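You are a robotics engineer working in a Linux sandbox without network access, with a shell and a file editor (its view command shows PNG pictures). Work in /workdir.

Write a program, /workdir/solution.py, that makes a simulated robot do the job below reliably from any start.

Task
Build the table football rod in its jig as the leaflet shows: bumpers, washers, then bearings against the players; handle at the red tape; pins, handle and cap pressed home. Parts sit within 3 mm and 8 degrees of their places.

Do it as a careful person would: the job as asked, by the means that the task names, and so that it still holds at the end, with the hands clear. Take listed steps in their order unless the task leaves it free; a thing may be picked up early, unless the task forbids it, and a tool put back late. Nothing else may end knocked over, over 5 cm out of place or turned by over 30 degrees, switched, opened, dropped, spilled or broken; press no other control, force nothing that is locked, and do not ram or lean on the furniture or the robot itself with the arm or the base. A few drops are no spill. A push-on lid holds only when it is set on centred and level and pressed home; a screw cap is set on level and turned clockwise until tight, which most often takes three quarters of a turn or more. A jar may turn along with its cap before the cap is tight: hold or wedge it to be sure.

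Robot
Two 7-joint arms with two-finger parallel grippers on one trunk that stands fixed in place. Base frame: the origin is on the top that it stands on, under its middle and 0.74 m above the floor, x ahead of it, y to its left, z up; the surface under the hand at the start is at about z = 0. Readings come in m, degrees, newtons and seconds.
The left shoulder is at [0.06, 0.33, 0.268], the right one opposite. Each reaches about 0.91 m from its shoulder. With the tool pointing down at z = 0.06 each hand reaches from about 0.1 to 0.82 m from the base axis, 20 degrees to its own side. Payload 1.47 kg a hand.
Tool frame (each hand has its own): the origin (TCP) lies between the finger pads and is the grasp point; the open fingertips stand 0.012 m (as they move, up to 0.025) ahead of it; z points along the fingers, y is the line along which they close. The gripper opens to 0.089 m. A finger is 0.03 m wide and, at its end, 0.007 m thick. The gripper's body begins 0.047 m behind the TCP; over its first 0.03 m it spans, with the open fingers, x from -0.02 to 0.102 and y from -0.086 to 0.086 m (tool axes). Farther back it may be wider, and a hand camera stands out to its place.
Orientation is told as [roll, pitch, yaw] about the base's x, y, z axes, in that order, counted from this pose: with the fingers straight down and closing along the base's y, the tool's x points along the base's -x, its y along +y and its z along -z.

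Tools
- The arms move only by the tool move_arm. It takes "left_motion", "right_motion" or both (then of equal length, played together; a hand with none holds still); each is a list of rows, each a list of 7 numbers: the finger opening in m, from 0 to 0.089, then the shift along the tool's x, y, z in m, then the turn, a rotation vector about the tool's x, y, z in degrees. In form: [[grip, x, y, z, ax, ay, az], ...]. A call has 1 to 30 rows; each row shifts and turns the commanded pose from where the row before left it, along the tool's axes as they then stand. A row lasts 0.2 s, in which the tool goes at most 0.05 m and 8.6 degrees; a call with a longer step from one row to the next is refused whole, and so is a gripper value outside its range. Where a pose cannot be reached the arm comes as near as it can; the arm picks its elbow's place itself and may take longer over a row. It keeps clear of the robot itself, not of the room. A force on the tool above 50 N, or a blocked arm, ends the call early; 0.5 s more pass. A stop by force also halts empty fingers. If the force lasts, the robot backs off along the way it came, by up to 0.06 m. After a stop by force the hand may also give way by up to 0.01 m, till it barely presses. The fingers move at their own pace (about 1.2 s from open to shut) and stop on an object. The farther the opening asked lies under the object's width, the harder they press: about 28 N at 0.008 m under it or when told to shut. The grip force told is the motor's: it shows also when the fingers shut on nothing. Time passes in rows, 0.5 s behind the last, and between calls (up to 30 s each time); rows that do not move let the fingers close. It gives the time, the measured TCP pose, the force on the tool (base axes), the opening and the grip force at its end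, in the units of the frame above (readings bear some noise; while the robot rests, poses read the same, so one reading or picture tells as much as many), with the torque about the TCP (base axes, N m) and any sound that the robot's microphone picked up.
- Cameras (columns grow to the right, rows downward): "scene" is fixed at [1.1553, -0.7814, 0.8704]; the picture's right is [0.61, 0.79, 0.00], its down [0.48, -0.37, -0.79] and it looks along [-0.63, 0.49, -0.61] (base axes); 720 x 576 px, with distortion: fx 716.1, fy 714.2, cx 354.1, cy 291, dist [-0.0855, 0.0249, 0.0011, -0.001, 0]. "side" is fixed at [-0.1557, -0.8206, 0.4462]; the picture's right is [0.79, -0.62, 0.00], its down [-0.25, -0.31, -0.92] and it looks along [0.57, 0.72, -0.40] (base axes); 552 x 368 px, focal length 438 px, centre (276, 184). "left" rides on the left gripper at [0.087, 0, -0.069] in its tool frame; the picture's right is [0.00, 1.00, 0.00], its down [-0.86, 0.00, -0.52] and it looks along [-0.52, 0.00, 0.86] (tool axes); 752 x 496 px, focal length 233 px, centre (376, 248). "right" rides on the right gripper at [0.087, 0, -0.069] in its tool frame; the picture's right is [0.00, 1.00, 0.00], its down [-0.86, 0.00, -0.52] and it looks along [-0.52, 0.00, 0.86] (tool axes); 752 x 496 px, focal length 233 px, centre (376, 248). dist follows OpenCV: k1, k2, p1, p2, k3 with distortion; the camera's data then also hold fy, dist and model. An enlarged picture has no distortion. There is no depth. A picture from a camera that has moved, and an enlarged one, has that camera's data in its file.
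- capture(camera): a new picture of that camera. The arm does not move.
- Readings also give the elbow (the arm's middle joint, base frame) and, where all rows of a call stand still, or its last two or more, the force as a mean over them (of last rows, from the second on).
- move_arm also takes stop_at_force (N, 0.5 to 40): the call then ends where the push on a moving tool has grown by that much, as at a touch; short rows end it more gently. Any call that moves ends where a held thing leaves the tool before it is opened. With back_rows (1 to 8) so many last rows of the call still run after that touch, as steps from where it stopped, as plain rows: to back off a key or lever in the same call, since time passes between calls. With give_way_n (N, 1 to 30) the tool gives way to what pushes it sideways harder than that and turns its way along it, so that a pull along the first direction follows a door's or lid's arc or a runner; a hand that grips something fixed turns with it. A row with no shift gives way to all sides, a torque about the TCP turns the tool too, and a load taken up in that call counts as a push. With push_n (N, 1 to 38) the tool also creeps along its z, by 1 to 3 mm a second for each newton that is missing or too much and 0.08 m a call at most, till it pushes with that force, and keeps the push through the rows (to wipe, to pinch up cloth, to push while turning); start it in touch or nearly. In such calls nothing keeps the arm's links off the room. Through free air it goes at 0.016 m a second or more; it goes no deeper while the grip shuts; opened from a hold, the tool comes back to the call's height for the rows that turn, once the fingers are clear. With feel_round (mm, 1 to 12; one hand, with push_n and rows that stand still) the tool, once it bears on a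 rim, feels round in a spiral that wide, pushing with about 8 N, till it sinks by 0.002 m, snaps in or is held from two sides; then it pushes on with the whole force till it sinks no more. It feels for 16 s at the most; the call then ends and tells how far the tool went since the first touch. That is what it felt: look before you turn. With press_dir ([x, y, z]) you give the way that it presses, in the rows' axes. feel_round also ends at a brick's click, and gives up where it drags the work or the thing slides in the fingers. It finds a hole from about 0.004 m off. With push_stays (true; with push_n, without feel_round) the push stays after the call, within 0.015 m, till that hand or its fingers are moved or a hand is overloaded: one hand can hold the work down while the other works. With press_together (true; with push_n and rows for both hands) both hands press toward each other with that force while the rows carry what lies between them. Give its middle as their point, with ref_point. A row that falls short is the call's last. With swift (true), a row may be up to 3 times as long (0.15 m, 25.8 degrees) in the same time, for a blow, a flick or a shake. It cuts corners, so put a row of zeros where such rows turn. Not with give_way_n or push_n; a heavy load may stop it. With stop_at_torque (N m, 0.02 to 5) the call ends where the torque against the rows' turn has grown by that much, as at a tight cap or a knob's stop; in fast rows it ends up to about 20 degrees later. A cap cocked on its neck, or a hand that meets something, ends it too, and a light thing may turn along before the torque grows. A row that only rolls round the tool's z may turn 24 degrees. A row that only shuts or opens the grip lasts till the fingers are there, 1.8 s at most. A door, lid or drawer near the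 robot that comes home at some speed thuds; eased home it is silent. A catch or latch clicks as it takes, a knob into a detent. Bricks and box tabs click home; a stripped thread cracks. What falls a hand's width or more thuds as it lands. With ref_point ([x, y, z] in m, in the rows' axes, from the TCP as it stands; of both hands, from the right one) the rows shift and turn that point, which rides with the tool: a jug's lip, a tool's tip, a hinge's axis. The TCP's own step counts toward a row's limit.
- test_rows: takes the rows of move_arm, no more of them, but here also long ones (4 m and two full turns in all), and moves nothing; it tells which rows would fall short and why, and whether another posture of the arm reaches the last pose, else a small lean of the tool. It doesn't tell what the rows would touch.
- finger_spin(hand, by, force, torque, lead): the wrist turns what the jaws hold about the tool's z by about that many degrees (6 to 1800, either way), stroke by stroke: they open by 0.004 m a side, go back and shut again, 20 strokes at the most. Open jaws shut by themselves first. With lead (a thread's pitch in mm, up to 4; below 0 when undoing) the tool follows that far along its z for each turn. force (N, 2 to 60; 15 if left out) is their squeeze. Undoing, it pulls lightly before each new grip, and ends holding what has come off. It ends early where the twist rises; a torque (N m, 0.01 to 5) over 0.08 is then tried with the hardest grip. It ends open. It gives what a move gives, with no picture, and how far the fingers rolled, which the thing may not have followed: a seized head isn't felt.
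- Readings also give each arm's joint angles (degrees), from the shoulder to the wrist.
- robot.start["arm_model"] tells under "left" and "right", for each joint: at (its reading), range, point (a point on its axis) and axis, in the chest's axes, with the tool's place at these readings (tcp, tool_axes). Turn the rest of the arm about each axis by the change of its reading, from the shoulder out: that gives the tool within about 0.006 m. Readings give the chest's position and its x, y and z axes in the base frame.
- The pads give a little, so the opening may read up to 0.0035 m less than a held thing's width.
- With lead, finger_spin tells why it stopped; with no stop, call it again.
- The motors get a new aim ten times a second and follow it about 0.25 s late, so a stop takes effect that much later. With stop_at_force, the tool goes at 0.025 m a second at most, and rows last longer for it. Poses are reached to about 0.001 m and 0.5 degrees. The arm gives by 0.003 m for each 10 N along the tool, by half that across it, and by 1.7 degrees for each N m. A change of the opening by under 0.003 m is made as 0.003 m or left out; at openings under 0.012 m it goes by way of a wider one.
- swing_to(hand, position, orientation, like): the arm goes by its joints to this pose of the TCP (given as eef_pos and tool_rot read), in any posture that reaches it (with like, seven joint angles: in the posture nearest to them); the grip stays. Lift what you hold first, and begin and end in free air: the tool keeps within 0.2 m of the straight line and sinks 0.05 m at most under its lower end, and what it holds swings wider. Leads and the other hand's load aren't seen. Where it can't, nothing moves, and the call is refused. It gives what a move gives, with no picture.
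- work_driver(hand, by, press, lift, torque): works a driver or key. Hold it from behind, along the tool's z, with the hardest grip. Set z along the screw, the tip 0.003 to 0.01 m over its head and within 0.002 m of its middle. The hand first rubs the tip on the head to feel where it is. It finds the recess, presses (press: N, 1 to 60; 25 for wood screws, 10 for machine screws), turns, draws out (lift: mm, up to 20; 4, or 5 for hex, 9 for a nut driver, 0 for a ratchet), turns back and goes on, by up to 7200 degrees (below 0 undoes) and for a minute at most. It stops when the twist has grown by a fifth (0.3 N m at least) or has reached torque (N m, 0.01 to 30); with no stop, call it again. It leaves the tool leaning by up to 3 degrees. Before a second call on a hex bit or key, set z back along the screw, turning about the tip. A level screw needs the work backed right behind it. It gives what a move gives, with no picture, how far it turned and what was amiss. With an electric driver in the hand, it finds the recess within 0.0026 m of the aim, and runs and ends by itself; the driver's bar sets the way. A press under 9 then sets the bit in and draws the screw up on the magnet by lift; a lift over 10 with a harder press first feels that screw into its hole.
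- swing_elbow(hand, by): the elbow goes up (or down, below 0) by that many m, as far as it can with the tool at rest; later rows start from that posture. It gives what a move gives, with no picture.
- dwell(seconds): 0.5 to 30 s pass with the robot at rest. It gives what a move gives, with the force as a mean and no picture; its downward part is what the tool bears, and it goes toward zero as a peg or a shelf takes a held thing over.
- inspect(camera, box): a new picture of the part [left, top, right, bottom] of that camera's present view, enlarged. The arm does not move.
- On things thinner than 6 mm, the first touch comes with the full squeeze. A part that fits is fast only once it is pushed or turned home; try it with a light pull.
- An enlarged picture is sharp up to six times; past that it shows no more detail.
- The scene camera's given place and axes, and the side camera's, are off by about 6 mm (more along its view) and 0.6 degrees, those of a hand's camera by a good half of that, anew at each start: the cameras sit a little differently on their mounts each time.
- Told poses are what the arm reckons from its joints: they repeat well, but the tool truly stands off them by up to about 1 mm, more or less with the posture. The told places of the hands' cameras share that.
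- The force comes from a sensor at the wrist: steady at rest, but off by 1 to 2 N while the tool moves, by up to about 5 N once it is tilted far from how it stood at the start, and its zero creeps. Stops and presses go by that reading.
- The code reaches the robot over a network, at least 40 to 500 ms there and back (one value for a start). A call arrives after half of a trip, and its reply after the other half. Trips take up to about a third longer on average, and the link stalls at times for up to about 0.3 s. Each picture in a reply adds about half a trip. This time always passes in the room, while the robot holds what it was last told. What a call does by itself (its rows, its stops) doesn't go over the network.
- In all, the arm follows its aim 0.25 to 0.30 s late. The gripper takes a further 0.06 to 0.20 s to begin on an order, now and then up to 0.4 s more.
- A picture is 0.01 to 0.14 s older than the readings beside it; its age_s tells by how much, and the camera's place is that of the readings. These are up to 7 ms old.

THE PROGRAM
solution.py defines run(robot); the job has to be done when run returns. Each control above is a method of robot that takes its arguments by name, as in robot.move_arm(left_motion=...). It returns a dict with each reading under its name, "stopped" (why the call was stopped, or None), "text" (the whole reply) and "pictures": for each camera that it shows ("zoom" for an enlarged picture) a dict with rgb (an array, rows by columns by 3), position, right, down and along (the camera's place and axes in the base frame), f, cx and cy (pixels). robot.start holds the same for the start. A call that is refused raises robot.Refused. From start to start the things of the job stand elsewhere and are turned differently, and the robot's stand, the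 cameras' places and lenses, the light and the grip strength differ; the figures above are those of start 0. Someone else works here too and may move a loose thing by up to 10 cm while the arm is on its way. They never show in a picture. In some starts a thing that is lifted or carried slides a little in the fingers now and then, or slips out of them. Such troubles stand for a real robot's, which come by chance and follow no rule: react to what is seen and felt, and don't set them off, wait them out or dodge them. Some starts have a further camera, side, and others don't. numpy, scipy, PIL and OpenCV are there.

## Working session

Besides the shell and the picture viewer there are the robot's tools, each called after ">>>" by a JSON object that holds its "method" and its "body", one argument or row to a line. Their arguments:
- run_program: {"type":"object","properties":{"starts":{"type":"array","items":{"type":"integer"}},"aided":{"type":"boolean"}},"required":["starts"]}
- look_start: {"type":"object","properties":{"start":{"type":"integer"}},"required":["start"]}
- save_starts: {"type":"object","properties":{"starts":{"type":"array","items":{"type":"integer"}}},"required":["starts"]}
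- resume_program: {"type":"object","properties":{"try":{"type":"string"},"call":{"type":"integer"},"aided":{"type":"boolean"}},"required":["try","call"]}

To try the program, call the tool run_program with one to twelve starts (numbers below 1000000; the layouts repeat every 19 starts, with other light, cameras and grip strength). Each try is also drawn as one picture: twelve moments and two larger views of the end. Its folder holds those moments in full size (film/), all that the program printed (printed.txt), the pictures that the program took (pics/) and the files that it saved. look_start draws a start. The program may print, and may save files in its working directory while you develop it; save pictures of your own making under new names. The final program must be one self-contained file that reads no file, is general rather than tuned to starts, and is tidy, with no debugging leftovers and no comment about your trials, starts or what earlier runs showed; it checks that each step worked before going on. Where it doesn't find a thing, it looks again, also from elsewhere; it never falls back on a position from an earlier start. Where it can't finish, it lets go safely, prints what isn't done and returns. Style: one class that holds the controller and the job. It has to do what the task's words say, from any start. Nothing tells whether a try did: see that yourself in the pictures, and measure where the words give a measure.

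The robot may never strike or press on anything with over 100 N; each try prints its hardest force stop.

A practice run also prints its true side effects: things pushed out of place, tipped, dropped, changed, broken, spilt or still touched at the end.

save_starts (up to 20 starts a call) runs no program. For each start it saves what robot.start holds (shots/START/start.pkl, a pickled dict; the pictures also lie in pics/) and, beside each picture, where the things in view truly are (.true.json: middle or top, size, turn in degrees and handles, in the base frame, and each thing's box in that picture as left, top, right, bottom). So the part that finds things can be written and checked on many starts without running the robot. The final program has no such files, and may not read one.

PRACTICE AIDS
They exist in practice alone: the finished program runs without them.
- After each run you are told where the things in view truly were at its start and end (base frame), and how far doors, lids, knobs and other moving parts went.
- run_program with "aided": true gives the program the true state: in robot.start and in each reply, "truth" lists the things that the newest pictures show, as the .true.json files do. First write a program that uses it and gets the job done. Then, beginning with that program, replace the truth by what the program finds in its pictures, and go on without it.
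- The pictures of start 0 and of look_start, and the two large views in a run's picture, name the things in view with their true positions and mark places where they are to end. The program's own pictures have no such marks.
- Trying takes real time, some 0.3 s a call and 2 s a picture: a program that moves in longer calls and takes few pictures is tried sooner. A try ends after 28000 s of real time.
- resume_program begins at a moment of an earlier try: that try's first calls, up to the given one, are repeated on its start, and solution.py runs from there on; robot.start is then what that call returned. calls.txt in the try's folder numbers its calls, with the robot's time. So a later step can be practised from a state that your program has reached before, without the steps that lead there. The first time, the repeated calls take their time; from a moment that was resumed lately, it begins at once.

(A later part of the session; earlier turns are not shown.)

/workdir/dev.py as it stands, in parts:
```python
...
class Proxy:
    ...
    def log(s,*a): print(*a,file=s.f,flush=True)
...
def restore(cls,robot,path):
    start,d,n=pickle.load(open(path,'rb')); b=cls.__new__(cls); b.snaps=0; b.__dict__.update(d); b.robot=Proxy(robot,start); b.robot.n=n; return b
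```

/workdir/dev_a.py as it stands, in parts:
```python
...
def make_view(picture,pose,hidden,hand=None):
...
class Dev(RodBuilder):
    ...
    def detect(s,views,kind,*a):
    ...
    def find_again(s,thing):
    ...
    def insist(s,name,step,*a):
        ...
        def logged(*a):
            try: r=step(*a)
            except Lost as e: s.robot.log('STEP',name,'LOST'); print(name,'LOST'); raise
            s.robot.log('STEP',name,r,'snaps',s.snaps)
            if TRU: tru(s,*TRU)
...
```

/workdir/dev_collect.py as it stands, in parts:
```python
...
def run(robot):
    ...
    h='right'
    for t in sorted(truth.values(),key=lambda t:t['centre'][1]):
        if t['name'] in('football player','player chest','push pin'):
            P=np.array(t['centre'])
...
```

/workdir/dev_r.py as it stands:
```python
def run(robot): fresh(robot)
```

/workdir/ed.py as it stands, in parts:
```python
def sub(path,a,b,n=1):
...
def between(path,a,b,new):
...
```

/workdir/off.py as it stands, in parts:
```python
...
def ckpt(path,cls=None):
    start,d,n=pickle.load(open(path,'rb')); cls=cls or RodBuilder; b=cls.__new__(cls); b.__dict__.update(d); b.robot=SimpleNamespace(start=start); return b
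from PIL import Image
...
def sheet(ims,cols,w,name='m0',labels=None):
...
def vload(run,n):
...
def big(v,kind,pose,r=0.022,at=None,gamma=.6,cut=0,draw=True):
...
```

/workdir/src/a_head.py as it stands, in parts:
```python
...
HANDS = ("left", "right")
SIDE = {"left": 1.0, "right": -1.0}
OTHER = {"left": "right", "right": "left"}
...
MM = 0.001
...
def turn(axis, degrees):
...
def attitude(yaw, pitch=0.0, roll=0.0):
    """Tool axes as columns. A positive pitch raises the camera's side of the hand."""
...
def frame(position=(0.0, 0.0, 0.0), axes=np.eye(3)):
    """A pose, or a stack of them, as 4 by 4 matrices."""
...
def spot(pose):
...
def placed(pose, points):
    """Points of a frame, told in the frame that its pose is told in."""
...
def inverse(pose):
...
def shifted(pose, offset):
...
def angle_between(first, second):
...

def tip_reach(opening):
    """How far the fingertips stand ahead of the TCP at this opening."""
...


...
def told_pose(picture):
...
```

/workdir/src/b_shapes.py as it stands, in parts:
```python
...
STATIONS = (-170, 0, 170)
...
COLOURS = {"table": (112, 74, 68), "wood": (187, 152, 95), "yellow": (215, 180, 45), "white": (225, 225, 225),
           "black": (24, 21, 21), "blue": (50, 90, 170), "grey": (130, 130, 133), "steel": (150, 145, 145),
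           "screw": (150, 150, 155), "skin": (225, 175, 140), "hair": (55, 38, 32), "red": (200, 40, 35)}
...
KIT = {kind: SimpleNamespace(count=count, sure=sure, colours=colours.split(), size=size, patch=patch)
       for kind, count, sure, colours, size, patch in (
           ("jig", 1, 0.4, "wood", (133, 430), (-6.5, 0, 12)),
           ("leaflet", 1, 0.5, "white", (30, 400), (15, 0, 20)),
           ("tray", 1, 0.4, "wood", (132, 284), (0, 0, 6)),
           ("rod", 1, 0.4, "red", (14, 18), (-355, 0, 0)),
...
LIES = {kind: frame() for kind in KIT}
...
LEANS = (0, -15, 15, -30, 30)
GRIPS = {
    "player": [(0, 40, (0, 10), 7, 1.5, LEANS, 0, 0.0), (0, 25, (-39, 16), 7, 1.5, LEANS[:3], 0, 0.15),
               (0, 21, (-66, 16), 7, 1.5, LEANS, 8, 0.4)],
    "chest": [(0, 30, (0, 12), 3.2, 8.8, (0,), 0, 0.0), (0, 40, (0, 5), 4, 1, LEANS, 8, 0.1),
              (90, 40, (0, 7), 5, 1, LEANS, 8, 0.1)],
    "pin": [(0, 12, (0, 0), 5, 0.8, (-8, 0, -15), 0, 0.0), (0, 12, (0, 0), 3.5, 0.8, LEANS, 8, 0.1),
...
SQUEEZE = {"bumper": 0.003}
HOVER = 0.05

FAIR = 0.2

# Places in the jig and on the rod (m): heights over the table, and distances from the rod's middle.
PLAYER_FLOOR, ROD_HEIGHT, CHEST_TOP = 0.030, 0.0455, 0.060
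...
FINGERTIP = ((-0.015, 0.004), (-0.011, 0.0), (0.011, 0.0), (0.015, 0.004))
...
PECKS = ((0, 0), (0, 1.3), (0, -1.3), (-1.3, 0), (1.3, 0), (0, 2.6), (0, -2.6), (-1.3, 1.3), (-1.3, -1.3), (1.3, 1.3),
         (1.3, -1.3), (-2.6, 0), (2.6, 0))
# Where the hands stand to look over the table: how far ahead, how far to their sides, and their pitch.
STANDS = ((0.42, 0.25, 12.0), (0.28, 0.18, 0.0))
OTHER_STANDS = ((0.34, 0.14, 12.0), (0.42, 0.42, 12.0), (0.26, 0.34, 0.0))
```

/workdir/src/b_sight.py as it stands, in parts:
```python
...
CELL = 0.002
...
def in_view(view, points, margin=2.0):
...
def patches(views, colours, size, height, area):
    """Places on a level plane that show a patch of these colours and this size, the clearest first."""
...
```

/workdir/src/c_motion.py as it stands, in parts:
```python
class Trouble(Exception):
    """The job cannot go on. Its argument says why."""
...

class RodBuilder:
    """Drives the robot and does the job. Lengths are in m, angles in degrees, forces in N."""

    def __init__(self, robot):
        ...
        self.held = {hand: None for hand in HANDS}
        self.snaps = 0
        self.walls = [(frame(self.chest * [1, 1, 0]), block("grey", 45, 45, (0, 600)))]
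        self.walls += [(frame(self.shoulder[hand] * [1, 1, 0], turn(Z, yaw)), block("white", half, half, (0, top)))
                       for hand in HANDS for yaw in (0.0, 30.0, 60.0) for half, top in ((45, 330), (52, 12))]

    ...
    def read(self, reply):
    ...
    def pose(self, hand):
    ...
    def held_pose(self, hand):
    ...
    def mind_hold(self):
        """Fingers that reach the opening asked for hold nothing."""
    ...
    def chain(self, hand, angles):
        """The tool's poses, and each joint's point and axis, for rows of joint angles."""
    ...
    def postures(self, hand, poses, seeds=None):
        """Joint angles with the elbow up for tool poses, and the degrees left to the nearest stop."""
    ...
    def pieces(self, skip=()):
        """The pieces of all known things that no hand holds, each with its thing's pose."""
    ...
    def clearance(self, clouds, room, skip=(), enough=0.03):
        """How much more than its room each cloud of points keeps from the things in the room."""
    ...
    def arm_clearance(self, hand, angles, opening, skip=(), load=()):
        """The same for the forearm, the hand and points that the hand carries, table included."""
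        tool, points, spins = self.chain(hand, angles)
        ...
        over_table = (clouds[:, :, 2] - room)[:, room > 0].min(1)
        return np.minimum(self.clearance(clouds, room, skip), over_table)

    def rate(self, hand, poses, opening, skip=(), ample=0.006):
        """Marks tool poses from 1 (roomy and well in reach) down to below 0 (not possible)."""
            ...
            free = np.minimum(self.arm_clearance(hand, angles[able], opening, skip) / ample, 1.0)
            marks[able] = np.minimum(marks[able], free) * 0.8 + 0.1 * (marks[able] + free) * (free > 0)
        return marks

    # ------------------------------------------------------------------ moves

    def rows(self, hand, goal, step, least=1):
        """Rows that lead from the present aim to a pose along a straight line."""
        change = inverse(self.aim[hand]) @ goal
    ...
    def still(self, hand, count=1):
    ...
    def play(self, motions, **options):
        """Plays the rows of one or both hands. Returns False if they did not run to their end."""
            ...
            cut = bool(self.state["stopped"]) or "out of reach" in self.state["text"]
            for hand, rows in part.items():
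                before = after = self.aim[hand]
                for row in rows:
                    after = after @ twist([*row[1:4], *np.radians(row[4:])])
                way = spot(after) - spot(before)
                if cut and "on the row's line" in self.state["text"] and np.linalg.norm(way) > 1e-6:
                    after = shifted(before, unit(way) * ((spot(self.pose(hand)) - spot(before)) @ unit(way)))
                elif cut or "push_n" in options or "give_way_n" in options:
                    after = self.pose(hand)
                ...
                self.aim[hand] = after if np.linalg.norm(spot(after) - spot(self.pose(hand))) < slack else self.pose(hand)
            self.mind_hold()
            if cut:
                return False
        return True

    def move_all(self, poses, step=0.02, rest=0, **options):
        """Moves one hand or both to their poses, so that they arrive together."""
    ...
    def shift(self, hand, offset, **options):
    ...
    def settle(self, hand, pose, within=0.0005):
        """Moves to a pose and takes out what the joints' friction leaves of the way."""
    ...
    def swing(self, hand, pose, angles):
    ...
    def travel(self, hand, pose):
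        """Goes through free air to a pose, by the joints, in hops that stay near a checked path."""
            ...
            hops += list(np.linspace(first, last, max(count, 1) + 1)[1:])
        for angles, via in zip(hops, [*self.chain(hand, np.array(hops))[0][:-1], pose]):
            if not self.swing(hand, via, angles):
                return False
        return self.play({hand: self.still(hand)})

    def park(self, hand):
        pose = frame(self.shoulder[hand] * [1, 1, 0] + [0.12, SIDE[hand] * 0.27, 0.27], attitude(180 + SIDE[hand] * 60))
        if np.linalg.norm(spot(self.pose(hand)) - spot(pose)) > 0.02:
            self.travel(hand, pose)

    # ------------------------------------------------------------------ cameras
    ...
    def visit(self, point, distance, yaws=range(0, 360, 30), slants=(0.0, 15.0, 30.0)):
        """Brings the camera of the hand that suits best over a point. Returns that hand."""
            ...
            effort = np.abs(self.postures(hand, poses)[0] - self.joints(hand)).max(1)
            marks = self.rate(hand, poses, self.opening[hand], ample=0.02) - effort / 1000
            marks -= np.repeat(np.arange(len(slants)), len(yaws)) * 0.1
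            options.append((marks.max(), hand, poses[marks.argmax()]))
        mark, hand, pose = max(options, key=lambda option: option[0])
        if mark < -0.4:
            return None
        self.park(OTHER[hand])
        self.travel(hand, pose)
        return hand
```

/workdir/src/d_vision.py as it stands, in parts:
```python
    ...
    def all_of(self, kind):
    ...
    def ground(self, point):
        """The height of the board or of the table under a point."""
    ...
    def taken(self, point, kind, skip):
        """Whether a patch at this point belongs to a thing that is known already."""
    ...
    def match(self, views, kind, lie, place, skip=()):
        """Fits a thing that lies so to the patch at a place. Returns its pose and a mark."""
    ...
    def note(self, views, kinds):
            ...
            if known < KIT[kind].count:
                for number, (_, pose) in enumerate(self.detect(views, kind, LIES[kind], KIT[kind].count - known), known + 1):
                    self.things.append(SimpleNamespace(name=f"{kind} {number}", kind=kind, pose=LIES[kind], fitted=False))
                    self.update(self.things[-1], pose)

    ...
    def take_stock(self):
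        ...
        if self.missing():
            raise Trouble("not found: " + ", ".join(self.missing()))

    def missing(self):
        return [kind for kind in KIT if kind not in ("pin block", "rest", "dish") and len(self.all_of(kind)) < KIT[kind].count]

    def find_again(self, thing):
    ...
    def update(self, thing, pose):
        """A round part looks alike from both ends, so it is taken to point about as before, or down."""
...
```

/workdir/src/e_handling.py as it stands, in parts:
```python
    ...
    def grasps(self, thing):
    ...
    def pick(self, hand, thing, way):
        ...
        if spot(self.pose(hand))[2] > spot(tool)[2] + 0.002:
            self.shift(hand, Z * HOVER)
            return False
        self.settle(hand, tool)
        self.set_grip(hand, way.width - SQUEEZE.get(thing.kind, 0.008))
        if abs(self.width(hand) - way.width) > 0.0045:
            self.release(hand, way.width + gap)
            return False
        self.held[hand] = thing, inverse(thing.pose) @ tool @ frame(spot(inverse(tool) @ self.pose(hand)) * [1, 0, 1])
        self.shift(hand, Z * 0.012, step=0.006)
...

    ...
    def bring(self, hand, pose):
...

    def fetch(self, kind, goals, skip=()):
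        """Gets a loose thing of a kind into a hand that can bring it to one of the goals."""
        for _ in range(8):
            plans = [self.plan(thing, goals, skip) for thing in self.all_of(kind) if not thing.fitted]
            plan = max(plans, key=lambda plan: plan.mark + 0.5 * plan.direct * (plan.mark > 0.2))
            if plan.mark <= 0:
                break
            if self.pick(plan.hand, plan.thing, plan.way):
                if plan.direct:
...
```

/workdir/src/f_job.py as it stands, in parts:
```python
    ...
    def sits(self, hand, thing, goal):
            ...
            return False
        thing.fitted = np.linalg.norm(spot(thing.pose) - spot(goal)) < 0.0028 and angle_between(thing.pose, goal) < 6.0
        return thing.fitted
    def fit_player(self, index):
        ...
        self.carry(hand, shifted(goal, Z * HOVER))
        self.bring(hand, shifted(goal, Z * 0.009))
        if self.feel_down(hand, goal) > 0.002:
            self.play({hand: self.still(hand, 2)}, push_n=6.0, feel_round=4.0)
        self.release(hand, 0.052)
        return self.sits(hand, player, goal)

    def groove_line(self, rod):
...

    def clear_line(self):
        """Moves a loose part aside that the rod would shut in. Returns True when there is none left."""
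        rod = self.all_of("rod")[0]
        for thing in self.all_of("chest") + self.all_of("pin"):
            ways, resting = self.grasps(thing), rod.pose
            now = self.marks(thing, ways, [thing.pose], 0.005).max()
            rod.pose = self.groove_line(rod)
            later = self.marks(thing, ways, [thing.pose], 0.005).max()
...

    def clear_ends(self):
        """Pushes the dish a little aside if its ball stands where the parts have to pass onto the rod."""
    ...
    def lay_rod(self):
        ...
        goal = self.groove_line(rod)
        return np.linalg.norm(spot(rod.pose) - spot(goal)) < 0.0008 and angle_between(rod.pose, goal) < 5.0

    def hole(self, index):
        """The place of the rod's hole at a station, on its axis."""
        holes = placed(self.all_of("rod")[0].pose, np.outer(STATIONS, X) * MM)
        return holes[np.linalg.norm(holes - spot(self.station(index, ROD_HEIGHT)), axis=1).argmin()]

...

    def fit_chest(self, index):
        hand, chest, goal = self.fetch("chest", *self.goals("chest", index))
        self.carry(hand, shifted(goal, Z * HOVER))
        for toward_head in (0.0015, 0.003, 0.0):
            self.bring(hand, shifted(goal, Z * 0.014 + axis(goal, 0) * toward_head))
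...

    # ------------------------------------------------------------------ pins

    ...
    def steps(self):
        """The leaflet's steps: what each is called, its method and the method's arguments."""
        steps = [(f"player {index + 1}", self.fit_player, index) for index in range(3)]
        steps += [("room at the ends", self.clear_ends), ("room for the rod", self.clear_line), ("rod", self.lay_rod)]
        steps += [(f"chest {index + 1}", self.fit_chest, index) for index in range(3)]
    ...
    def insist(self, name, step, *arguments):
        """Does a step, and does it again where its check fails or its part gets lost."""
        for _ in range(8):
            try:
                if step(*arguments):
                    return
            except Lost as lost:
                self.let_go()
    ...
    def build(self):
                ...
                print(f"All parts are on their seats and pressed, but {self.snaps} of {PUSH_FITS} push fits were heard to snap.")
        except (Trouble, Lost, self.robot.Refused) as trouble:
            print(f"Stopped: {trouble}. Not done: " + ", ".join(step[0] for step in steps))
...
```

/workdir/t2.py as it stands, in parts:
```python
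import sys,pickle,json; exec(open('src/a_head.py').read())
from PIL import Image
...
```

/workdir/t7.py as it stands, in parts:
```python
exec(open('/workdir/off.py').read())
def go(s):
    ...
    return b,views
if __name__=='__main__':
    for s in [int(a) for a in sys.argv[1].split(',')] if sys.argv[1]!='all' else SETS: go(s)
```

```bash
cd /workdir && cat > /tmp/x.py <<'EOF'
exec(open('/workdir/off.py').read())
b=ckpt('runs/052_start213/ck_player_1.pkl'); views=[vload('052_start213',n) for n in range(1,9)]
for v in views: v.pose=shifted(v.pose@b.mount_error[v.hand],-b.bias[v.hand])
b.things=[t for t in b.things if t.kind!='pin']
P=list(patches(views,['black'],np.array([9,9])*MM,.0065,b.table)); print(len(P))
n=0
for p in P:
    if not b.taken(p,'pin',()):
        n+=1
        if n<30: print(n,(p[:2]*1e3).round(),round(b.match(views,'pin',LIES['pin'],p)[1],2),end='; ')
p=np.array([.068,-.065,.0065]); print('\ntaken',b.taken(p,'pin',()),b.table[int(p[0]/CELL),int((p[1]+.72)/CELL)],b.match(views,'pin',LIES['pin'],p))
ims=[big(v,'pin',frame([.081,-.058,.005]),r=.07,at=[0,0,0],draw=False,gamma=1) for v in views if in_view(v,p)]
sheet(ims,4,300)
EOF
python3 /tmp/x.py
```

```text
198
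1 [ 330. -284.] 0.76; 2 [ 112. -194.] 0.77; 3 [ 52. -16.] 0.0; 4 [ 52. -42.] 0.0; 5 [454. 354.] 0.37; 6 [248. 488.] 0.33; 7 [436. 354.] 0.38; 8 [ 52. 260.] 0.0; 9 [ 318. -190.] 0.3; 10 [270. 252.] 0.33; 11 [ 66. -66.] 0.0; 12 [546. 484.] 0.31; 13 [374. 236.] 0.24; 14 [346. 250.] 0.31; 15 [ 86. 262.] 0.29; 16 [664.  72.] 0.0; 17 [ 374. -144.] 0.29; 18 [ 292. -192.] 0.35; 19 [664. 210.] 0.53; 20 [492. 362.] 0.41; 21 [570. 474.] 0.41; 22 [554. 464.] 0.38; 23 [318. 278.] 0.24; 24 [402. 266.] 0.43; 25 [374. 186.] 0.16; 26 [ 398. -430.] 0.0; 27 [372.  12.] 0.17; 28 [342. 260.] 0.31; 29 [ 372. -158.] 0.49; 
taken False True (array([[ 0.8722, -0.4736,  0.1226,  0.0688],
       [ 0.469 ,  0.8808,  0.0659, -0.066 ],
       [-0.1392,  0.    ,  0.9903,  0.0065],
       [ 0.    ,  0.    ,  0.    ,  1.    ]]), 0.785746581298929)
```

View /workdir/pics/m0.png

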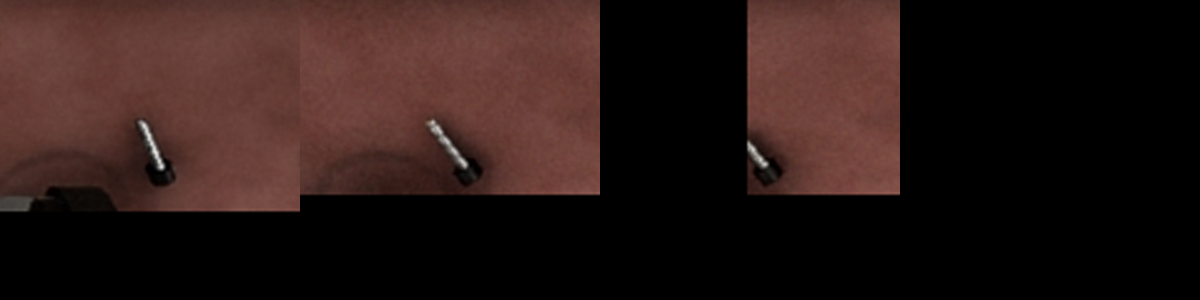

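```bash
cd /workdir && cat ed.py && cat > /tmp/e.py <<'EOF'
import sys; sys.path.insert(0,'/workdir')
from ed import *
sub('src/b_shapes.py','STANDS = ((0.42, 0.25, 12.0), (0.28, 0.18, 0.0))','STANDS = ((0.42, 0.25, 12.0), (0.25, 0.18, 0.0))')
sub('src/c_motion.py','''class RodBuilder:''','''class Blocked(Exception):
    """An arm did not get to where it was sent."""


class RodBuilder:''')
sub('src/c_motion.py','''        self.snaps = 0
''','''        self.snaps = 0
        self.setbacks = []
''')
sub('src/c_motion.py','''        """The same for the forearm, the hand and points that the hand carries, table included."""''',
'''        """The same for the forearm, the hand and points that the hand carries, with the table and the parked arm."""''')
sub('src/c_motion.py','''        return np.minimum(self.clearance(clouds, room, skip), over_table)
''','''        aside = clouds - self.shoulder[OTHER[hand]]
        aside -= np.maximum(aside[..., 2:], 0.0) * [-0.3, SIDE[hand] * 0.67, 0.0]
        from_other = (np.linalg.norm(aside[..., :2], axis=2) - room).min(1) - ARM_ROOM
        return np.min([self.clearance(clouds, room, skip), over_table, from_other], 0)
''')
sub('src/c_motion.py','''* (free > 0)
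        return marks
''','''* (free > 0)
        for pose, share in (setback[1:] for setback in self.setbacks if setback[0] == hand):
            alike = (np.linalg.norm((spot(poses) - spot(pose)) * [1, 1, 0.4], axis=1) < 0.035) & (
                (poses[:, :3, :3] * pose[:3, :3]).sum((1, 2)) > 2.9)
            marks[alike & (marks > 0)] *= share
        return marks
''')
sub('src/c_motion.py','''            for hand, rows in part.items():
                before = after = self.aim[hand]
''','''            missed = []
            for hand, rows in part.items():
                before = after = self.aim[hand]
''')
sub('src/c_motion.py','''                way = spot(after) - spot(before)
''','''                way = spot(after) - spot(before)
                if f"{hand} hand out of reach" in self.state["text"] and apart(after, self.pose(hand), 0.003, 3.0):
                    missed.append((hand, after, 0.0))
''')
sub('src/c_motion.py','''            self.mind_hold()
            if cut:
''','''            self.mind_hold()
            if missed:
                self.setbacks += missed
                raise Blocked("a pose is out of reach")
            if cut:
''')
sub('src/c_motion.py','''        for angles, via in zip(hops, [*self.chain(hand, np.array(hops))[0][:-1], pose]):
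            if not self.swing(hand, via, angles):
                return False
        return self.play({hand: self.still(hand)})
''','''        try:
            for angles, via in zip(hops, [*self.chain(hand, np.array(hops))[0][:-1], pose]):
                if not self.swing(hand, via, angles):
                    raise Blocked("an arm was stopped on its way")
        except Blocked:
            self.setbacks.append((hand, pose, 0.0))
            raise
        self.play({hand: self.still(hand)})
''')
sub('src/c_motion.py','''        if np.linalg.norm(spot(self.pose(hand)) - spot(pose)) > 0.02:
            self.travel(hand, pose)
''','''        if apart(self.pose(hand), pose, 0.02, 10.0):
            self.travel(hand, pose)
''')
sub('src/c_motion.py','''        if mark < -0.4:
            return None
        self.park(OTHER[hand])
        self.travel(hand, pose)
        return hand
''','''        if mark < -0.5:
            return None
        self.park(OTHER[hand])
        try:
            self.travel(hand, pose)
        except Blocked:
            return self.visit(point, distance, yaws, slants)
        return hand
''')
sub('src/c_motion.py','''            marks = self.rate(hand, poses, self.opening[hand], ample=0.02) - effort / 1000
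            marks -= np.repeat(np.arange(len(slants)), len(yaws)) * 0.1
''','''            marks = self.rate(hand, poses, self.opening[hand], ample=0.02)
            marks -= (marks <= 0) + effort / 1000 + np.repeat(np.arange(len(slants)), len(yaws)) * 0.1
''')
sub('src/c_motion.py','if mark < -0.5:','if mark <= -1.0:')
sub('src/a_head.py','''def tip_reach(opening):''','''def apart(first, second, distance, degrees):
    return np.linalg.norm(spot(first) - spot(second)) > distance or angle_between(first, second) > degrees


def tip_reach(opening):''')
sub('src/b_shapes.py','''HOVER = 0.05

FAIR = 0.2
''','''HOVER = 0.05
ARM_ROOM = 0.115
FAIR = 0.2
''')
# doubtful finds
sub('src/d_vision.py','''                for number, (_, pose) in enumerate(self.detect(views, kind, LIES[kind], KIT[kind].count - known), known + 1):
                    self.things.append(SimpleNamespace(name=f"{kind} {number}", kind=kind, pose=LIES[kind], fitted=False))
''','''                for number, (mark, pose) in enumerate(self.detect(views, kind, LIES[kind], KIT[kind].count - known), known + 1):
                    self.things.append(SimpleNamespace(name=f"{kind} {number}", kind=kind, pose=LIES[kind], fitted=False,
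                                                       doubtful=mark < KIT[kind].sure and kind in GRIPS))
''')
sub('src/d_vision.py','''            raise Trouble("not found: " + ", ".join(self.missing()))
''','''            raise Trouble("not found: " + ", ".join(self.missing()))
        for thing in self.things:
            if thing.doubtful:
                self.find_again(thing)
''')
# pick
sub('src/e_handling.py','''            self.shift(hand, Z * HOVER)
            return False
        self.settle(hand, tool)
''','''            self.setbacks.append((hand, tool, 0.3))
            self.shift(hand, Z * HOVER)
            return False
        self.settle(hand, tool)
''')
sub('src/e_handling.py','''            self.release(hand, way.width + gap)
            return False
''','''            self.setbacks.append((hand, tool, 0.6))
            self.release(hand, way.width + gap)
            return False
''')
sub('src/e_handling.py','''        for _ in range(8):
            plans = [self.plan(thing, goals, skip) for thing in self.all_of(kind) if not thing.fitted]
            plan = max(plans, key=lambda plan: plan.mark + 0.5 * plan.direct * (plan.mark > 0.2))
            if plan.mark <= 0:
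                break
            if self.pick(''','''        for _ in range(10):
            plans = [self.plan(thing, goals, skip) for thing in self.all_of(kind) if not thing.fitted]
            plan = max(plans, key=lambda plan: plan.mark + 0.5 * plan.direct * (plan.mark > 0.2))
            if plan.mark <= 0:
                before = plan.thing.pose
                self.find_again(plan.thing)
                if not apart(before, plan.thing.pose, 0.002, 5.0) and not self.free(plan.thing):
                    break
            elif self.pick(''')
sub('src/e_handling.py','''    def fetch(self, kind''','''    def free(self, thing):
        """Shoves a part that no hand can take to where one can. Returns False if there is no way to."""
        pushes = turn(Z, np.arange(0.0, 360.0, 30.0)) @ X * 0.03
        marks = self.marks(thing, self.grasps(thing), shifted(thing.pose, pushes), 0.005).max((0, 2))
        return any(self.nudge(thing, pushes[index]) for index in np.argsort(-marks) if marks[index] > 0)

    def fetch(self, kind''')
# players and chests
sub('src/f_job.py','''        self.bring(hand, shifted(goal, Z * 0.009))
        if self.feel_down(hand, goal) > 0.002:
            self.play({hand: self.still(hand, 2)}, push_n=6.0, feel_round=4.0)
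        self.release(hand, 0.052)
        return self.sits(hand, player, goal)
''','''        for aside, ahead in PECKS:
            self.bring(hand, goal @ frame(np.array([-ahead - 0.3, aside, 9.0]) * MM))
            if self.feel_down(hand, goal) < 0.0025:
                self.release(hand, 0.052)
                return self.sits(hand, player, goal)
            self.shift(hand, Z * 0.004)
        self.shift(hand, Z * HOVER)
        self.put_aside(hand)
        return False
''')
between('src/f_job.py','''        for toward_head in (0.0015, 0.003, 0.0):''','''    # ------------------------------------------------------------------ pins''','''        for toward_head in (0.0015, 0.003, 0.0008):
            self.bring(hand, goal @ frame([toward_head, 0.0, 0.014]))
            above = self.feel_down(hand, goal)
            for toward_feet in (0.0002, 0.001, 0.002):
                if 0.0025 < above < 0.0078:
                    off = spot(goal @ frame(-X * toward_feet)) - spot(self.held_pose(hand))
                    self.shift(hand, off * [1, 1, 0] + Z * 0.0005, rest=1)
                    above = self.feel_down(hand, goal, 4.0)
            if above <= 0.0025:
                self.release(hand, 0.04)
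                return self.sits(hand, chest, goal)
            self.shift(hand, Z * 0.006)
        self.shift(hand, Z * HOVER)
        self.put_aside(hand)
        return False

''')
sub('src/f_job.py','''    def fit_chest(self, index):
''','''    def fit_chest(self, index):
        """The chest comes down on the player's neck, clear of the shorts, and from there slides in between."""
''')
sub('src/f_job.py','''        thing.fitted = np.linalg.norm(spot(thing.pose) - spot(goal)) < 0.0028 and angle_between(thing.pose, goal) < 6.0''','''        thing.fitted = not apart(thing.pose, goal, 0.0028, 6.0)''')
sub('src/f_job.py','''        return np.linalg.norm(spot(rod.pose) - spot(goal)) < 0.0008 and angle_between(rod.pose, goal) < 5.0''','''        return not apart(rod.pose, goal, 0.0008, 5.0)''')
sub('src/f_job.py','''        """Does a step, and does it again where its check fails or its part gets lost."""
        for _ in range(8):
            try:
                if step(*arguments):
                    return
''','''        """Does a step, and does it again where its check fails, an arm is blocked or its part gets lost."""
        for _ in range(8):
            try:
                for hand in filter(self.held.get, HANDS):
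                    self.put_aside(hand)
                if step(*arguments):
                    return
            except Blocked:
                if all(self.held.values()):
                    self.let_go()
''')
sub('src/f_job.py','except (Trouble, Lost, self.robot.Refused)','except (Trouble, Lost, Blocked, self.robot.Refused)')
sub('dev_a.py','''            except Lost as e: s.robot.log('STEP',name,'LOST'); print(name,'LOST'); raise
''','''            except (Lost,Blocked) as e: s.robot.log('STEP',name,type(e).__name__); print(name,type(e).__name__); raise
''')
sub('dev.py','b.snaps=0;','b.snaps=0; b.setbacks=[];')
sub('off.py','b.__dict__.update(d); b.robot=S','b.setbacks=[]; b.__dict__.update(d); b.robot=S')
EOF
python3 /tmp/e.py && ./build.sh dev.py dev_a.py dev_r.py && grep -h "out of reach" runs/052_start215/log.txt | head -1 | cut -c100-400
```

```text
def sub(path,a,b,n=1):
    path='/workdir/'+path; s=open(path).read(); assert a in s,(path,a); open(path,'w').write(s.replace(a,b,n))
def between(path,a,b,new):
    path='/workdir/'+path; s=open(path).read(); i=s.index(a); j=s.index(b,i+1) if b else len(s); open(path,'w').write(s[:i]+new+s[j:])
 0.0] w31.8/0   left hand out of reach, approached as far as the arm can: row 9 (row 9: the arm would meet the other arm; short by 0.009 m and 7.0 degrees)
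```

```bash
cd /workdir && cat > t10.py <<'EOF'
exec(open('/workdir/off.py').read())
import json
def layout(s):
    b=ckpt('runs/052_start213/ck_player_1.pkl'); off={4:.1,6:.05,2:-.05,5:-.05,10:-.05,18:-.05,14:-.1}.get(s,0)
    T=json.load(open(f'shots/{s}/pics/000_scene.true.json')); T=T if isinstance(T,list) else T['things']
    b.things=[t for t in b.things if t.kind not in('player','chest','pin','dish')]
    for t in b.things: t.pose=shifted(t.pose,Y*(off-.1))
    for x in T:
        k={'football player':'player','player chest':'chest','push pin':'pin'}.get(x['name'])
        if k:
            yaw=x['yaw']+(90 if k!='pin' else 0); p=frame([*x['centre'][:2],0],turn(Z,yaw))@frame(X*{'player':.0135,'chest':0,'pin':-.0145}[k])@LIES[k]
            b.things.append(SimpleNamespace(name=k+str(len(b.all_of(k))+1),kind=k,pose=p,fitted=False))
    return b
def sim(s):
    b=layout(s); out=[]
    def fetch(kind,goals,skip=()):
        plans=[b.plan(t,goals,skip) for t in b.all_of(kind) if not t.fitted]
        if not plans: return
        p=max(plans,key=lambda p:p.mark+.5*p.direct*(p.mark>.2)); out.append('%s%s%s%.2f%s'%(kind[:2],p.hand[0].upper(),'' if p.direct else 'v',p.mark,'!!%s'%(spot(p.thing.pose)[:2]*1e3).round() if p.mark<.3 else '')); p.thing.pose=goals[0]; p.thing.fitted=True
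    for i in range(3): fetch('player',b.station(i,PLAYER_FLOOR)[None])
    def pick(hand,thing,way): out.append('mv'+thing.kind[:2]+'%.2f'%b.last.mark); return True
    def put(hand,pose): b.last.thing.pose=pose
    pl=b.plan
    def plan(*a,**k): b.last=pl(*a,**k); return b.last
    b.pick,b.put_down,b.plan=pick,put,plan
    for _ in range(6):
        if b.clear_line(): break
    rod=b.all_of('rod')[0]; g=b.groove_line(rod)
    try: b.rod_grasps(rod,g)
    except Trouble: out.append('ROD!!')
    rod.pose=g
    for i in range(3): fetch('chest',*b.goals('chest',i))
    for i in range(3): fetch('pin',*b.goals('pin',i))
    print(s,' '.join(out),flush=True)
if __name__=='__main__':
    for s in map(int,sys.argv[1].split(',')): sim(s)
EOF
export OMP_NUM_THREADS=1; (python3 t10.py 0,1,2,3,4,5,6,7,8,9 > /tmp/a.txt 2>&1 &) ; time python3 t10.py 10,11,12,13,14,15,16,17,18 > /tmp/b.txt 2>&1; sleep 30; cat /tmp/a.txt /tmp/b.txt
```

```text
0 plL0.95 plR0.95 plL0.95 chL1.20 chL0.56 chL0.54 piR0.78 piRv0.57
1 plL0.95 plR0.95 plL0.95 mvch1.20 chL1.20 chRv1.08 chR0.54 piL1.20 piLv0.18!![ 219. -235.]
2 plL0.95 plL0.95 plL0.95 mvpi0.12 chL1.20 chL1.20 chLv0.98 piL1.14 piR0.67
3 plL0.95 plR0.95 plL0.93 chL1.20 chL1.20 chL1.20 piL1.14 piL0.53
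4 plL0.95 plL0.93 plRv0.94 mvch0.77 mvpi1.20 chR1.20 chL1.13 chR0.51 piL1.14 piLv0.62
5 plL0.95 plL0.95 plR0.95 mvpi0.39 chL1.20 chL1.20 chL1.20 piL1.14 piLv-0.15!![ 222. -285.]
6 plL0.94 plL0.95 plL0.80 mvch1.13 chL1.20 chR1.20 chL1.20 piLv0.64 piRv0.10!![ 382. -115.]
7 plL0.95 plR0.95 plL0.95 mvch1.13 chL1.20 chR1.20 chL1.20 piRv1.14 piLv0.86
8 plL0.95 plR0.95 plR0.69 chR0.81 chRv1.08 chR0.28!![397. -41.] piLv1.14 piRv0.29!![  98. -223.]
Traceback (most recent call last):
  File "/workdir/t10.py", line 36, in <module>
    for s in map(int,sys.argv[1].split(',')): sim(s)
                                              ~~~^^^
  File "/workdir/t10.py", line 27, in sim
    if b.clear_line(): break
       ~~~~~~~~~~~~^^
  File "/workdir/solution.py", line 1422, in clear_line
    now = self.marks(thing, ways, [thing.pose], 0.005).max()
ValueError: zero-size array to reduction operation maximum which has no identity
10 plL0.95 plR0.95 plR0.95 chL1.20 chRv1.05 chLv0.98 piLv0.86 piRv-0.12!![ 245. -344.]
11 plL0.95 plR0.95 plL0.95 chL1.20 chLv1.08 chLv1.08 piRv0.96 piLv0.73
12 plL0.95 plL0.95 plL0.95 mvch1.20 chL1.20 chL1.20 chL1.20 piL0.86 piR1.14
13 plL0.95 plR0.95 plL0.95 chL1.20 chL0.93 chRv1.08 piRv1.14 piLv0.99
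14 plL0.92 plL0.95 plR0.95 chR0.58 chR0.54 chRv0.98 piLv0.56 piRv0.52
15 plL0.95 plR0.95 plL0.95 chL1.20 chL1.20 chL1.20 piLv0.22!![229.  37.] piLv-0.05!![ 227. -238.]
16 plL0.95 plR0.95 plL0.95 mvch1.20 chL1.20 chL1.20 chL1.20 piL1.14 piRv0.18!![ 382. -123.]
17 plL0.95 plR0.95 plL0.95 mvch1.20 chL1.20 chL1.20 chRv0.98 piLv1.19 piRv0.84
18 plL0.95 plR0.95 plL0.95 chL1.20 chR1.20 chRv0.96 piL1.14 piRv0.57
real	3m20.790s
user	3m15.372s
sys	0m2.861s
```

```bash
cd /workdir && cat > /tmp/x.py <<'EOF'
exec(open('/workdir/t10.py').read().split("if __name__")[0])
def draw(b,c,r=.09):
    k=150/r; im=np.zeros((300,300,3),np.uint8); im[:]=COLOURS['table']
    P=[(pose,p) for pose,p in b.walls+b.pieces()]; P.sort(key=lambda x:placed(x[0],x[1].corners)[:,2].max())
    for pose,p in P:
        q=(placed(pose,p.corners)[:,1::-1]-c[::-1])*-k+150; h=cv2.convexHull((q*16).astype(np.int32))
        cv2.fillConvexPoly(im,h,COLOURS[p.colour],cv2.LINE_AA,4); cv2.polylines(im,[h],True,(0,0,0),1,cv2.LINE_AA,4)
    return im
if __name__=='__main__':
  ims=[];L=[]
  for s,x,y in ((1,219,-235),(2,235,-360),(5,222,-285),(6,382,-115),(8,397,-41),(8,98,-223),(10,245,-344),(15,229,37),(15,227,-238),(16,382,-123)):
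    b=layout(s); ims.append(draw(b,np.array([x,y])*MM)); L.append((s,x,y))
  b=layout(9)
  for t in b.things:
    if t.kind in('pin','chest') and not b.grasps(t): ims.append(draw(b,spot(t.pose)[:2])); L.append((9,(spot(t.pose)*1e3).round()))
  sheet(ims,4,300,labels=L)
EOF
cp /tmp/x.py t11.py; python3 t11.py
```

```text
(no output)
```

View /workdir/pics/m0.png

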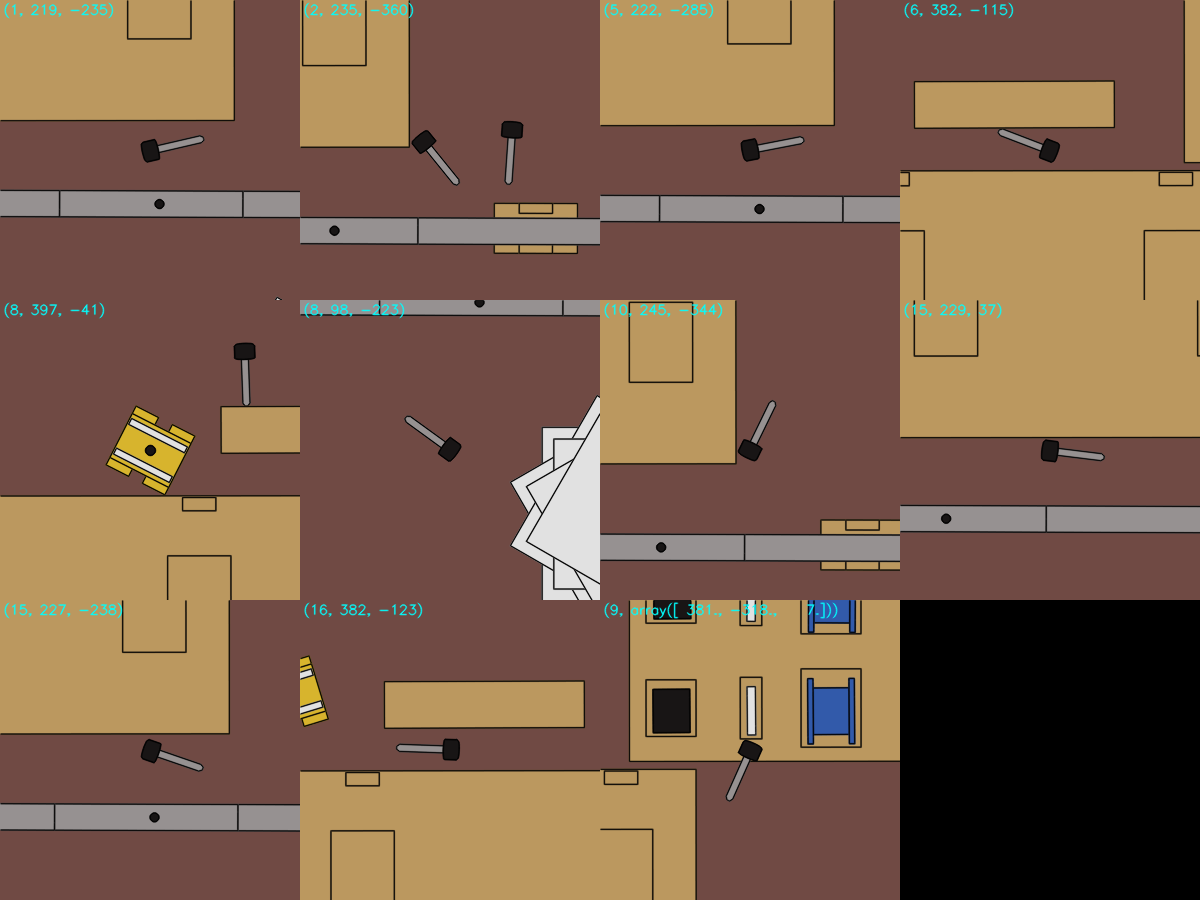

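```bash
cd /workdir && cat > t12.py <<'EOF'
exec(open('/workdir/t10.py').read().split("if __name__")[0])
def late(s):
    b=layout(s)
    for k,h in(('player',PLAYER_FLOOR),('chest',ROD_HEIGHT)):
        for i,t in enumerate(b.all_of(k)): t.pose=b.station(i,h); t.fitted=True
    r=b.all_of('rod')[0]; r.pose=b.groove_line(r); return b
CASES=((1,219,-235),(2,240,-345),(5,222,-285),(6,382,-115),(8,98,-223),(10,245,-344),(15,229,37),(15,227,-238),(16,382,-123),(4,68,-65))
if __name__=='__main__':
  for s,x,y in CASES:
    b=late(s); t=min(b.all_of('pin'),key=lambda t:np.linalg.norm(spot(t.pose)[:2]*1e3-[x,y])); W=b.grasps(t); T=np.array([t.pose@w.pose for w in W]); out=[]
    for h in HANDS:
        q,sp=b.postures(h,T); hi=b.postures(h,shifted(T,Z*HOVER))[1]; cl=np.array([b.arm_clearance(h,q[i:i+1],w.width+.005,(t,))[0] for i,w in enumerate(W)])
        ok=(sp>4)&(hi>3); 
        if ok.any():
            i=np.argmax(np.where(ok,np.minimum(cl,.006)-np.array([w.demerit for w in W])*.001,-1)); out.append('%s n%d cl%.1f sp%.0f w%.0f dem%.2f'%(h[0],ok.sum(),cl[i]*1e3,sp[i],W[i].width*1e3,W[i].demerit))
        else: out.append(h[0]+' -')
    print(s,x,y,len(W),out)
EOF
python3 t12.py
```

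```text
1 219 -235 74 ['l n61 cl3.1 sp74 w8 dem0.39', 'r n11 cl-2.3 sp11 w12 dem0.38']
2 240 -345 74 ['l n57 cl-1.6 sp26 w8 dem0.39', 'r n16 cl-1.9 sp8 w8 dem0.52']
5 222 -285 74 ['l n58 cl-1.1 sp57 w8 dem0.46', 'r n7 cl-4.2 sp11 w12 dem0.48']
6 382 -115 74 ['l n74 cl0.1 sp63 w8 dem0.52', 'r n70 cl0.1 sp47 w8 dem0.52']
8 98 -223 74 ['l n74 cl-22.4 sp25 w12 dem0.48', 'r n4 cl6.0 sp8 w12 dem0.38']
10 245 -344 74 ['l n54 cl-1.5 sp56 w8 dem0.52', 'r n17 cl-5.2 sp9 w12 dem0.05']
15 229 37 74 ['l n69 cl0.9 sp24 w8 dem0.39', 'r n67 cl0.9 sp38 w8 dem0.39']
15 227 -238 74 ['l n70 cl0.7 sp74 w8 dem0.39', 'r n18 cl-4.8 sp4 w12 dem0.38']
16 382 -123 74 ['l n73 cl1.0 sp33 w8 dem0.52', 'r n74 cl1.0 sp15 w8 dem0.52']
4 68 -65 74 ['l n74 cl6.4 sp43 w12 dem0.48', 'r n68 cl6.4 sp22 w12 dem0.48']
```

```bash
cd /workdir && cat > /tmp/e.py <<'EOF'
import sys; sys.path.insert(0,'/workdir')
from ed import *
between('src/b_shapes.py','''    "pin": [(0, 12, (0, 0), 5,''','''    "bumper": [(0, 26''','''    "pin": [(0, 12, (0, 0), 5, 0.8, (-8, 0, -15), 0, 0.0), (0, 4.3, (21, -3), 2.7, 0.8, LEANS, 0, 0.3)]
           + [(yaw, 12, (0, 0), 3.2, 0.8, LEANS, 8, 0.1 + abs(yaw) / 150) for yaw in (0, 15, -15)]
           + [(yaw, 8.4, (0, 4.4), 1.8, 8.8, LEANS, 9, 0.3 + abs(yaw - 90) / 150) for yaw in (90, 75, 105)],
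''')
between('src/e_handling.py','''            for side, pitch, offset in product(''','''        return ways
''','''            rolls = (0, -10, 10) if demerit else (0,)
            for side, pitch, roll, offset in product((0.0, 180.0), pitches, rolls, {0, -aside, aside}):
                axes = level @ attitude(yaw + side, pitch, roll)
                pose = frame(middle - axes @ [offset * MM, 0.0, tip_reach(width * MM) - depth * MM], axes)
                corners = [(x, y * (width / 2 + 8) * MM, tip_reach(width * MM) - z) for x, z in FINGERTIP for y in (-1, 1)]
                lift = max(0.0, self.ground(middle) + floor * MM - placed(pose, corners)[:, 2].min())
                if lift < 0.7 * depth * MM:
                    ways.append(SimpleNamespace(
                        pose=inverse(thing.pose) @ shifted(pose, Z * lift), width=width * MM, exact=not demerit,
                        demerit=demerit + abs(pitch - pitches[0]) / 250 + (abs(offset) + abs(roll)) / 150))
''')
EOF
python3 /tmp/e.py; time python3 t12.py
```

```text
1 219 -235 192 ['l n154 cl3.1 sp74 w8 dem0.36', 'r n52 cl1.7 sp11 w12 dem0.44']
2 240 -345 192 ['l n126 cl-1.6 sp26 w8 dem0.36', 'r n40 cl-0.1 sp13 w8 dem0.58']
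5 222 -285 192 ['l n148 cl-3.4 sp59 w8 dem0.36', 'r n31 cl-3.1 sp9 w12 dem0.37']
6 382 -115 192 ['l n192 cl-0.0 sp69 w8 dem0.42', 'r n182 cl-0.0 sp43 w8 dem0.42']
8 98 -223 192 ['l n189 cl-20.7 sp9 w12 dem0.44', 'r n13 cl6.1 sp8 w12 dem0.27']
10 245 -344 192 ['l n122 cl-0.2 sp63 w8 dem0.48', 'r n41 cl-0.1 sp8 w8 dem0.58']
15 229 37 192 ['l n180 cl0.9 sp24 w8 dem0.36', 'r n169 cl0.9 sp38 w8 dem0.36']
15 227 -238 192 ['l n181 cl3.4 sp74 w8 dem0.46', 'r n50 cl-2.5 sp6 w8 dem0.58']
16 382 -123 192 ['l n187 cl0.8 sp71 w8 dem0.42', 'r n192 cl0.8 sp45 w8 dem0.42']
4 68 -65 192 ['l n190 cl6.3 sp39 w12 dem0.37', 'r n159 cl6.3 sp25 w12 dem0.37']
real	0m27.405s
user	0m27.275s
sys	0m0.087s
```

```bash
cd /workdir && cat > /tmp/e.py <<'EOF'
import sys; sys.path.insert(0,'/workdir')
from ed import *
sub('src/b_shapes.py','''(yaw, 8.4, (0, 4.4), 1.8, 8.8, LEANS, 9, 0.3 + abs(yaw - 90) / 150) for yaw in (90, 75, 105)],''','''(yaw, 8.4, (0, 4.4), 1.8, 8.8, (0, -10, 10, -19, 19, -30, 30), 10, 0.3 + abs(yaw - 90) / 150)
              for yaw in (90, 75, 105)],''')
between('src/f_job.py','''    def clear_line(self):''','''    def clear_ends(self):''','''    def make_room(self):
        """Moves a loose part aside that the players or the rod would shut in. Returns True when there is none left."""
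        rod = self.all_of("rod")[0]
        movers = [(player, self.station(index, PLAYER_FLOOR)) for index, player in enumerate(self.all_of("player"))
                  if not player.fitted] + [(rod, self.station(1, ROD_HEIGHT) @ frame(axes=turn(Z, 90.0)))]
        for thing in self.all_of("chest") + self.all_of("pin"):
            if abs(placed(inverse(self.station(1, 0.0)), spot(thing.pose))[0]) > 0.16:
                continue
            ways, resting = self.grasps(thing), [(mover, mover.pose) for mover, _ in movers]
            marks = []
            for state in (movers, resting):
                for mover, mover.pose in state:
                    pass
                marks.append(self.marks(thing, ways, [thing.pose], 0.005).max(initial=-1.0))
            later, now = marks
            if later < min(0.4, 0.8 * now) and now > 0:
                plan = self.plan(thing, *self.goals(thing.kind, 1), aside=True)
                if plan.mark > 0:
                    if self.pick(plan.hand, thing, plan.way):
                        self.put_down(plan.hand, plan.goal)
                    return False
        return True

''')
sub('src/f_job.py','''                for mover, mover.pose in state:
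                    pass
''','''                for mover, pose in state:
                    mover.pose = pose
''')
sub('src/f_job.py','''        steps = [(f"player {index + 1}", self.fit_player, index) for index in range(3)]
        steps += [("room at the ends", self.clear_ends), ("room for the rod", self.clear_line), ("rod", self.lay_rod)]''','''        steps = [("room for the players", self.make_room)]
        steps += [(f"player {index + 1}", self.fit_player, index) for index in range(3)]
        steps += [("room at the ends", self.clear_ends), ("room for the rod", self.make_room), ("rod", self.lay_rod)]''')
sub('src/f_job.py','''        holes = placed(self.all_of("rod")[0].pose, np.outer(STATIONS, X) * MM)
''','''        rod = self.all_of("rod")[0]
        if not rod.fitted:
            return spot(self.station(index, ROD_HEIGHT))
        holes = placed(rod.pose, np.outer(STATIONS, X) * MM)
''')
sub('t10.py',"""    for i in range(3): fetch('player',b.station(i,PLAYER_FLOOR)[None])
""","")
sub('t10.py',"""    for _ in range(6):
        if b.clear_line(): break
""","""    for _ in range(6):
        if b.make_room(): break
    for i in range(3): fetch('player',b.station(i,PLAYER_FLOOR)[None])
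    for _ in range(6):
        if b.make_room(): break
""")
sub('t10.py',"rod.pose=g\n","rod.pose=g; rod.fitted=True\n")
sub('t10.py',"            b.things.append(","            p=shifted(p,Z*b.ground(spot(p)))\n            b.things.append(")
EOF
python3 /tmp/e.py; export OMP_NUM_THREADS=1; (python3 t10.py 1,2,5,6,8 > /tmp/a.txt 2>&1 &) ; time python3 t10.py 9,10,15,16,4 > /tmp/b.txt 2>&1; sleep 20; cat /tmp/a.txt /tmp/b.txt
```

```text
1 mvch1.20 plL0.95 plR0.95 plL0.95 chL1.20 chRv1.08 chR0.54 piL1.20 piLv0.32
2 plL0.95 plL0.95 plL0.95 chL1.20 chL1.20 chLv1.02 piR0.65 piLv-0.01!![ 240. -344.]
5 mvpi0.50 plL0.95 plL0.95 plR0.95 chL1.20 chL1.20 chL1.20 piR0.55 piLv0.31
6 mvch1.13 plL0.94 plL0.95 plL0.80 chL1.20 chR1.20 chL1.20 piLv0.76 piRv0.17!![ 382. -115.]
8 plL0.95 plR0.95 plR0.72 chR0.81 chRv1.08 chR0.28!![397. -41.] piLv1.16 piRv0.39
9 plL0.95 plR0.95 plL0.95 chL1.20 chR1.20 chRv0.79 piRv0.45 piRv-0.01!![380. -86.]
10 mvpi0.17 plL0.95 plR0.95 plR0.95 chL1.20 chRv1.05 chLv1.02 piL1.20 piLv0.86
15 plL0.95 plR0.95 plL0.95 chL1.20 chL1.20 chL1.20 piLv0.36 piLv0.29!![229.  37.]
16 mvch1.20 plL0.95 plR0.95 plL0.95 chL1.20 chL1.20 chL1.20 piL1.16 piLv0.20!![ 382. -123.]
4 mvch0.79 mvpi1.20 plL0.95 plL0.93 plRv0.94 chR1.20 chL1.20 chR0.51 piL1.20 piLv0.75
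real	2m52.397s
user	2m48.423s
sys	0m2.697s
```

```bash
cd /workdir && cat > /tmp/x.py <<'EOF'
exec(open('/workdir/t11.py').read().split("\nif __name__")[0])
ims=[];L=[]
for s,x,y in ((9,380,-86),(2,240,-344)):
    b=layout(s); ims.append(draw(b,np.array([x,y])*MM,.05)); L.append((s,x,y))
    P=pickle.load(open(f'shots/{s}/start.pkl','rb'))['pictures']
    for c in ('scene','left','right'):
        v=make_view(P[c],told_pose(P[c]),[]); v.d=P[c]
        ims.append(big(v,'pin',frame([x*MM,y*MM,.005]),r=.07,at=[0,0,0],draw=False,gamma=1)); L.append(c)
sheet(ims,4,300,labels=L)
EOF
python3 /tmp/x.py
```

```text
(no output)
```

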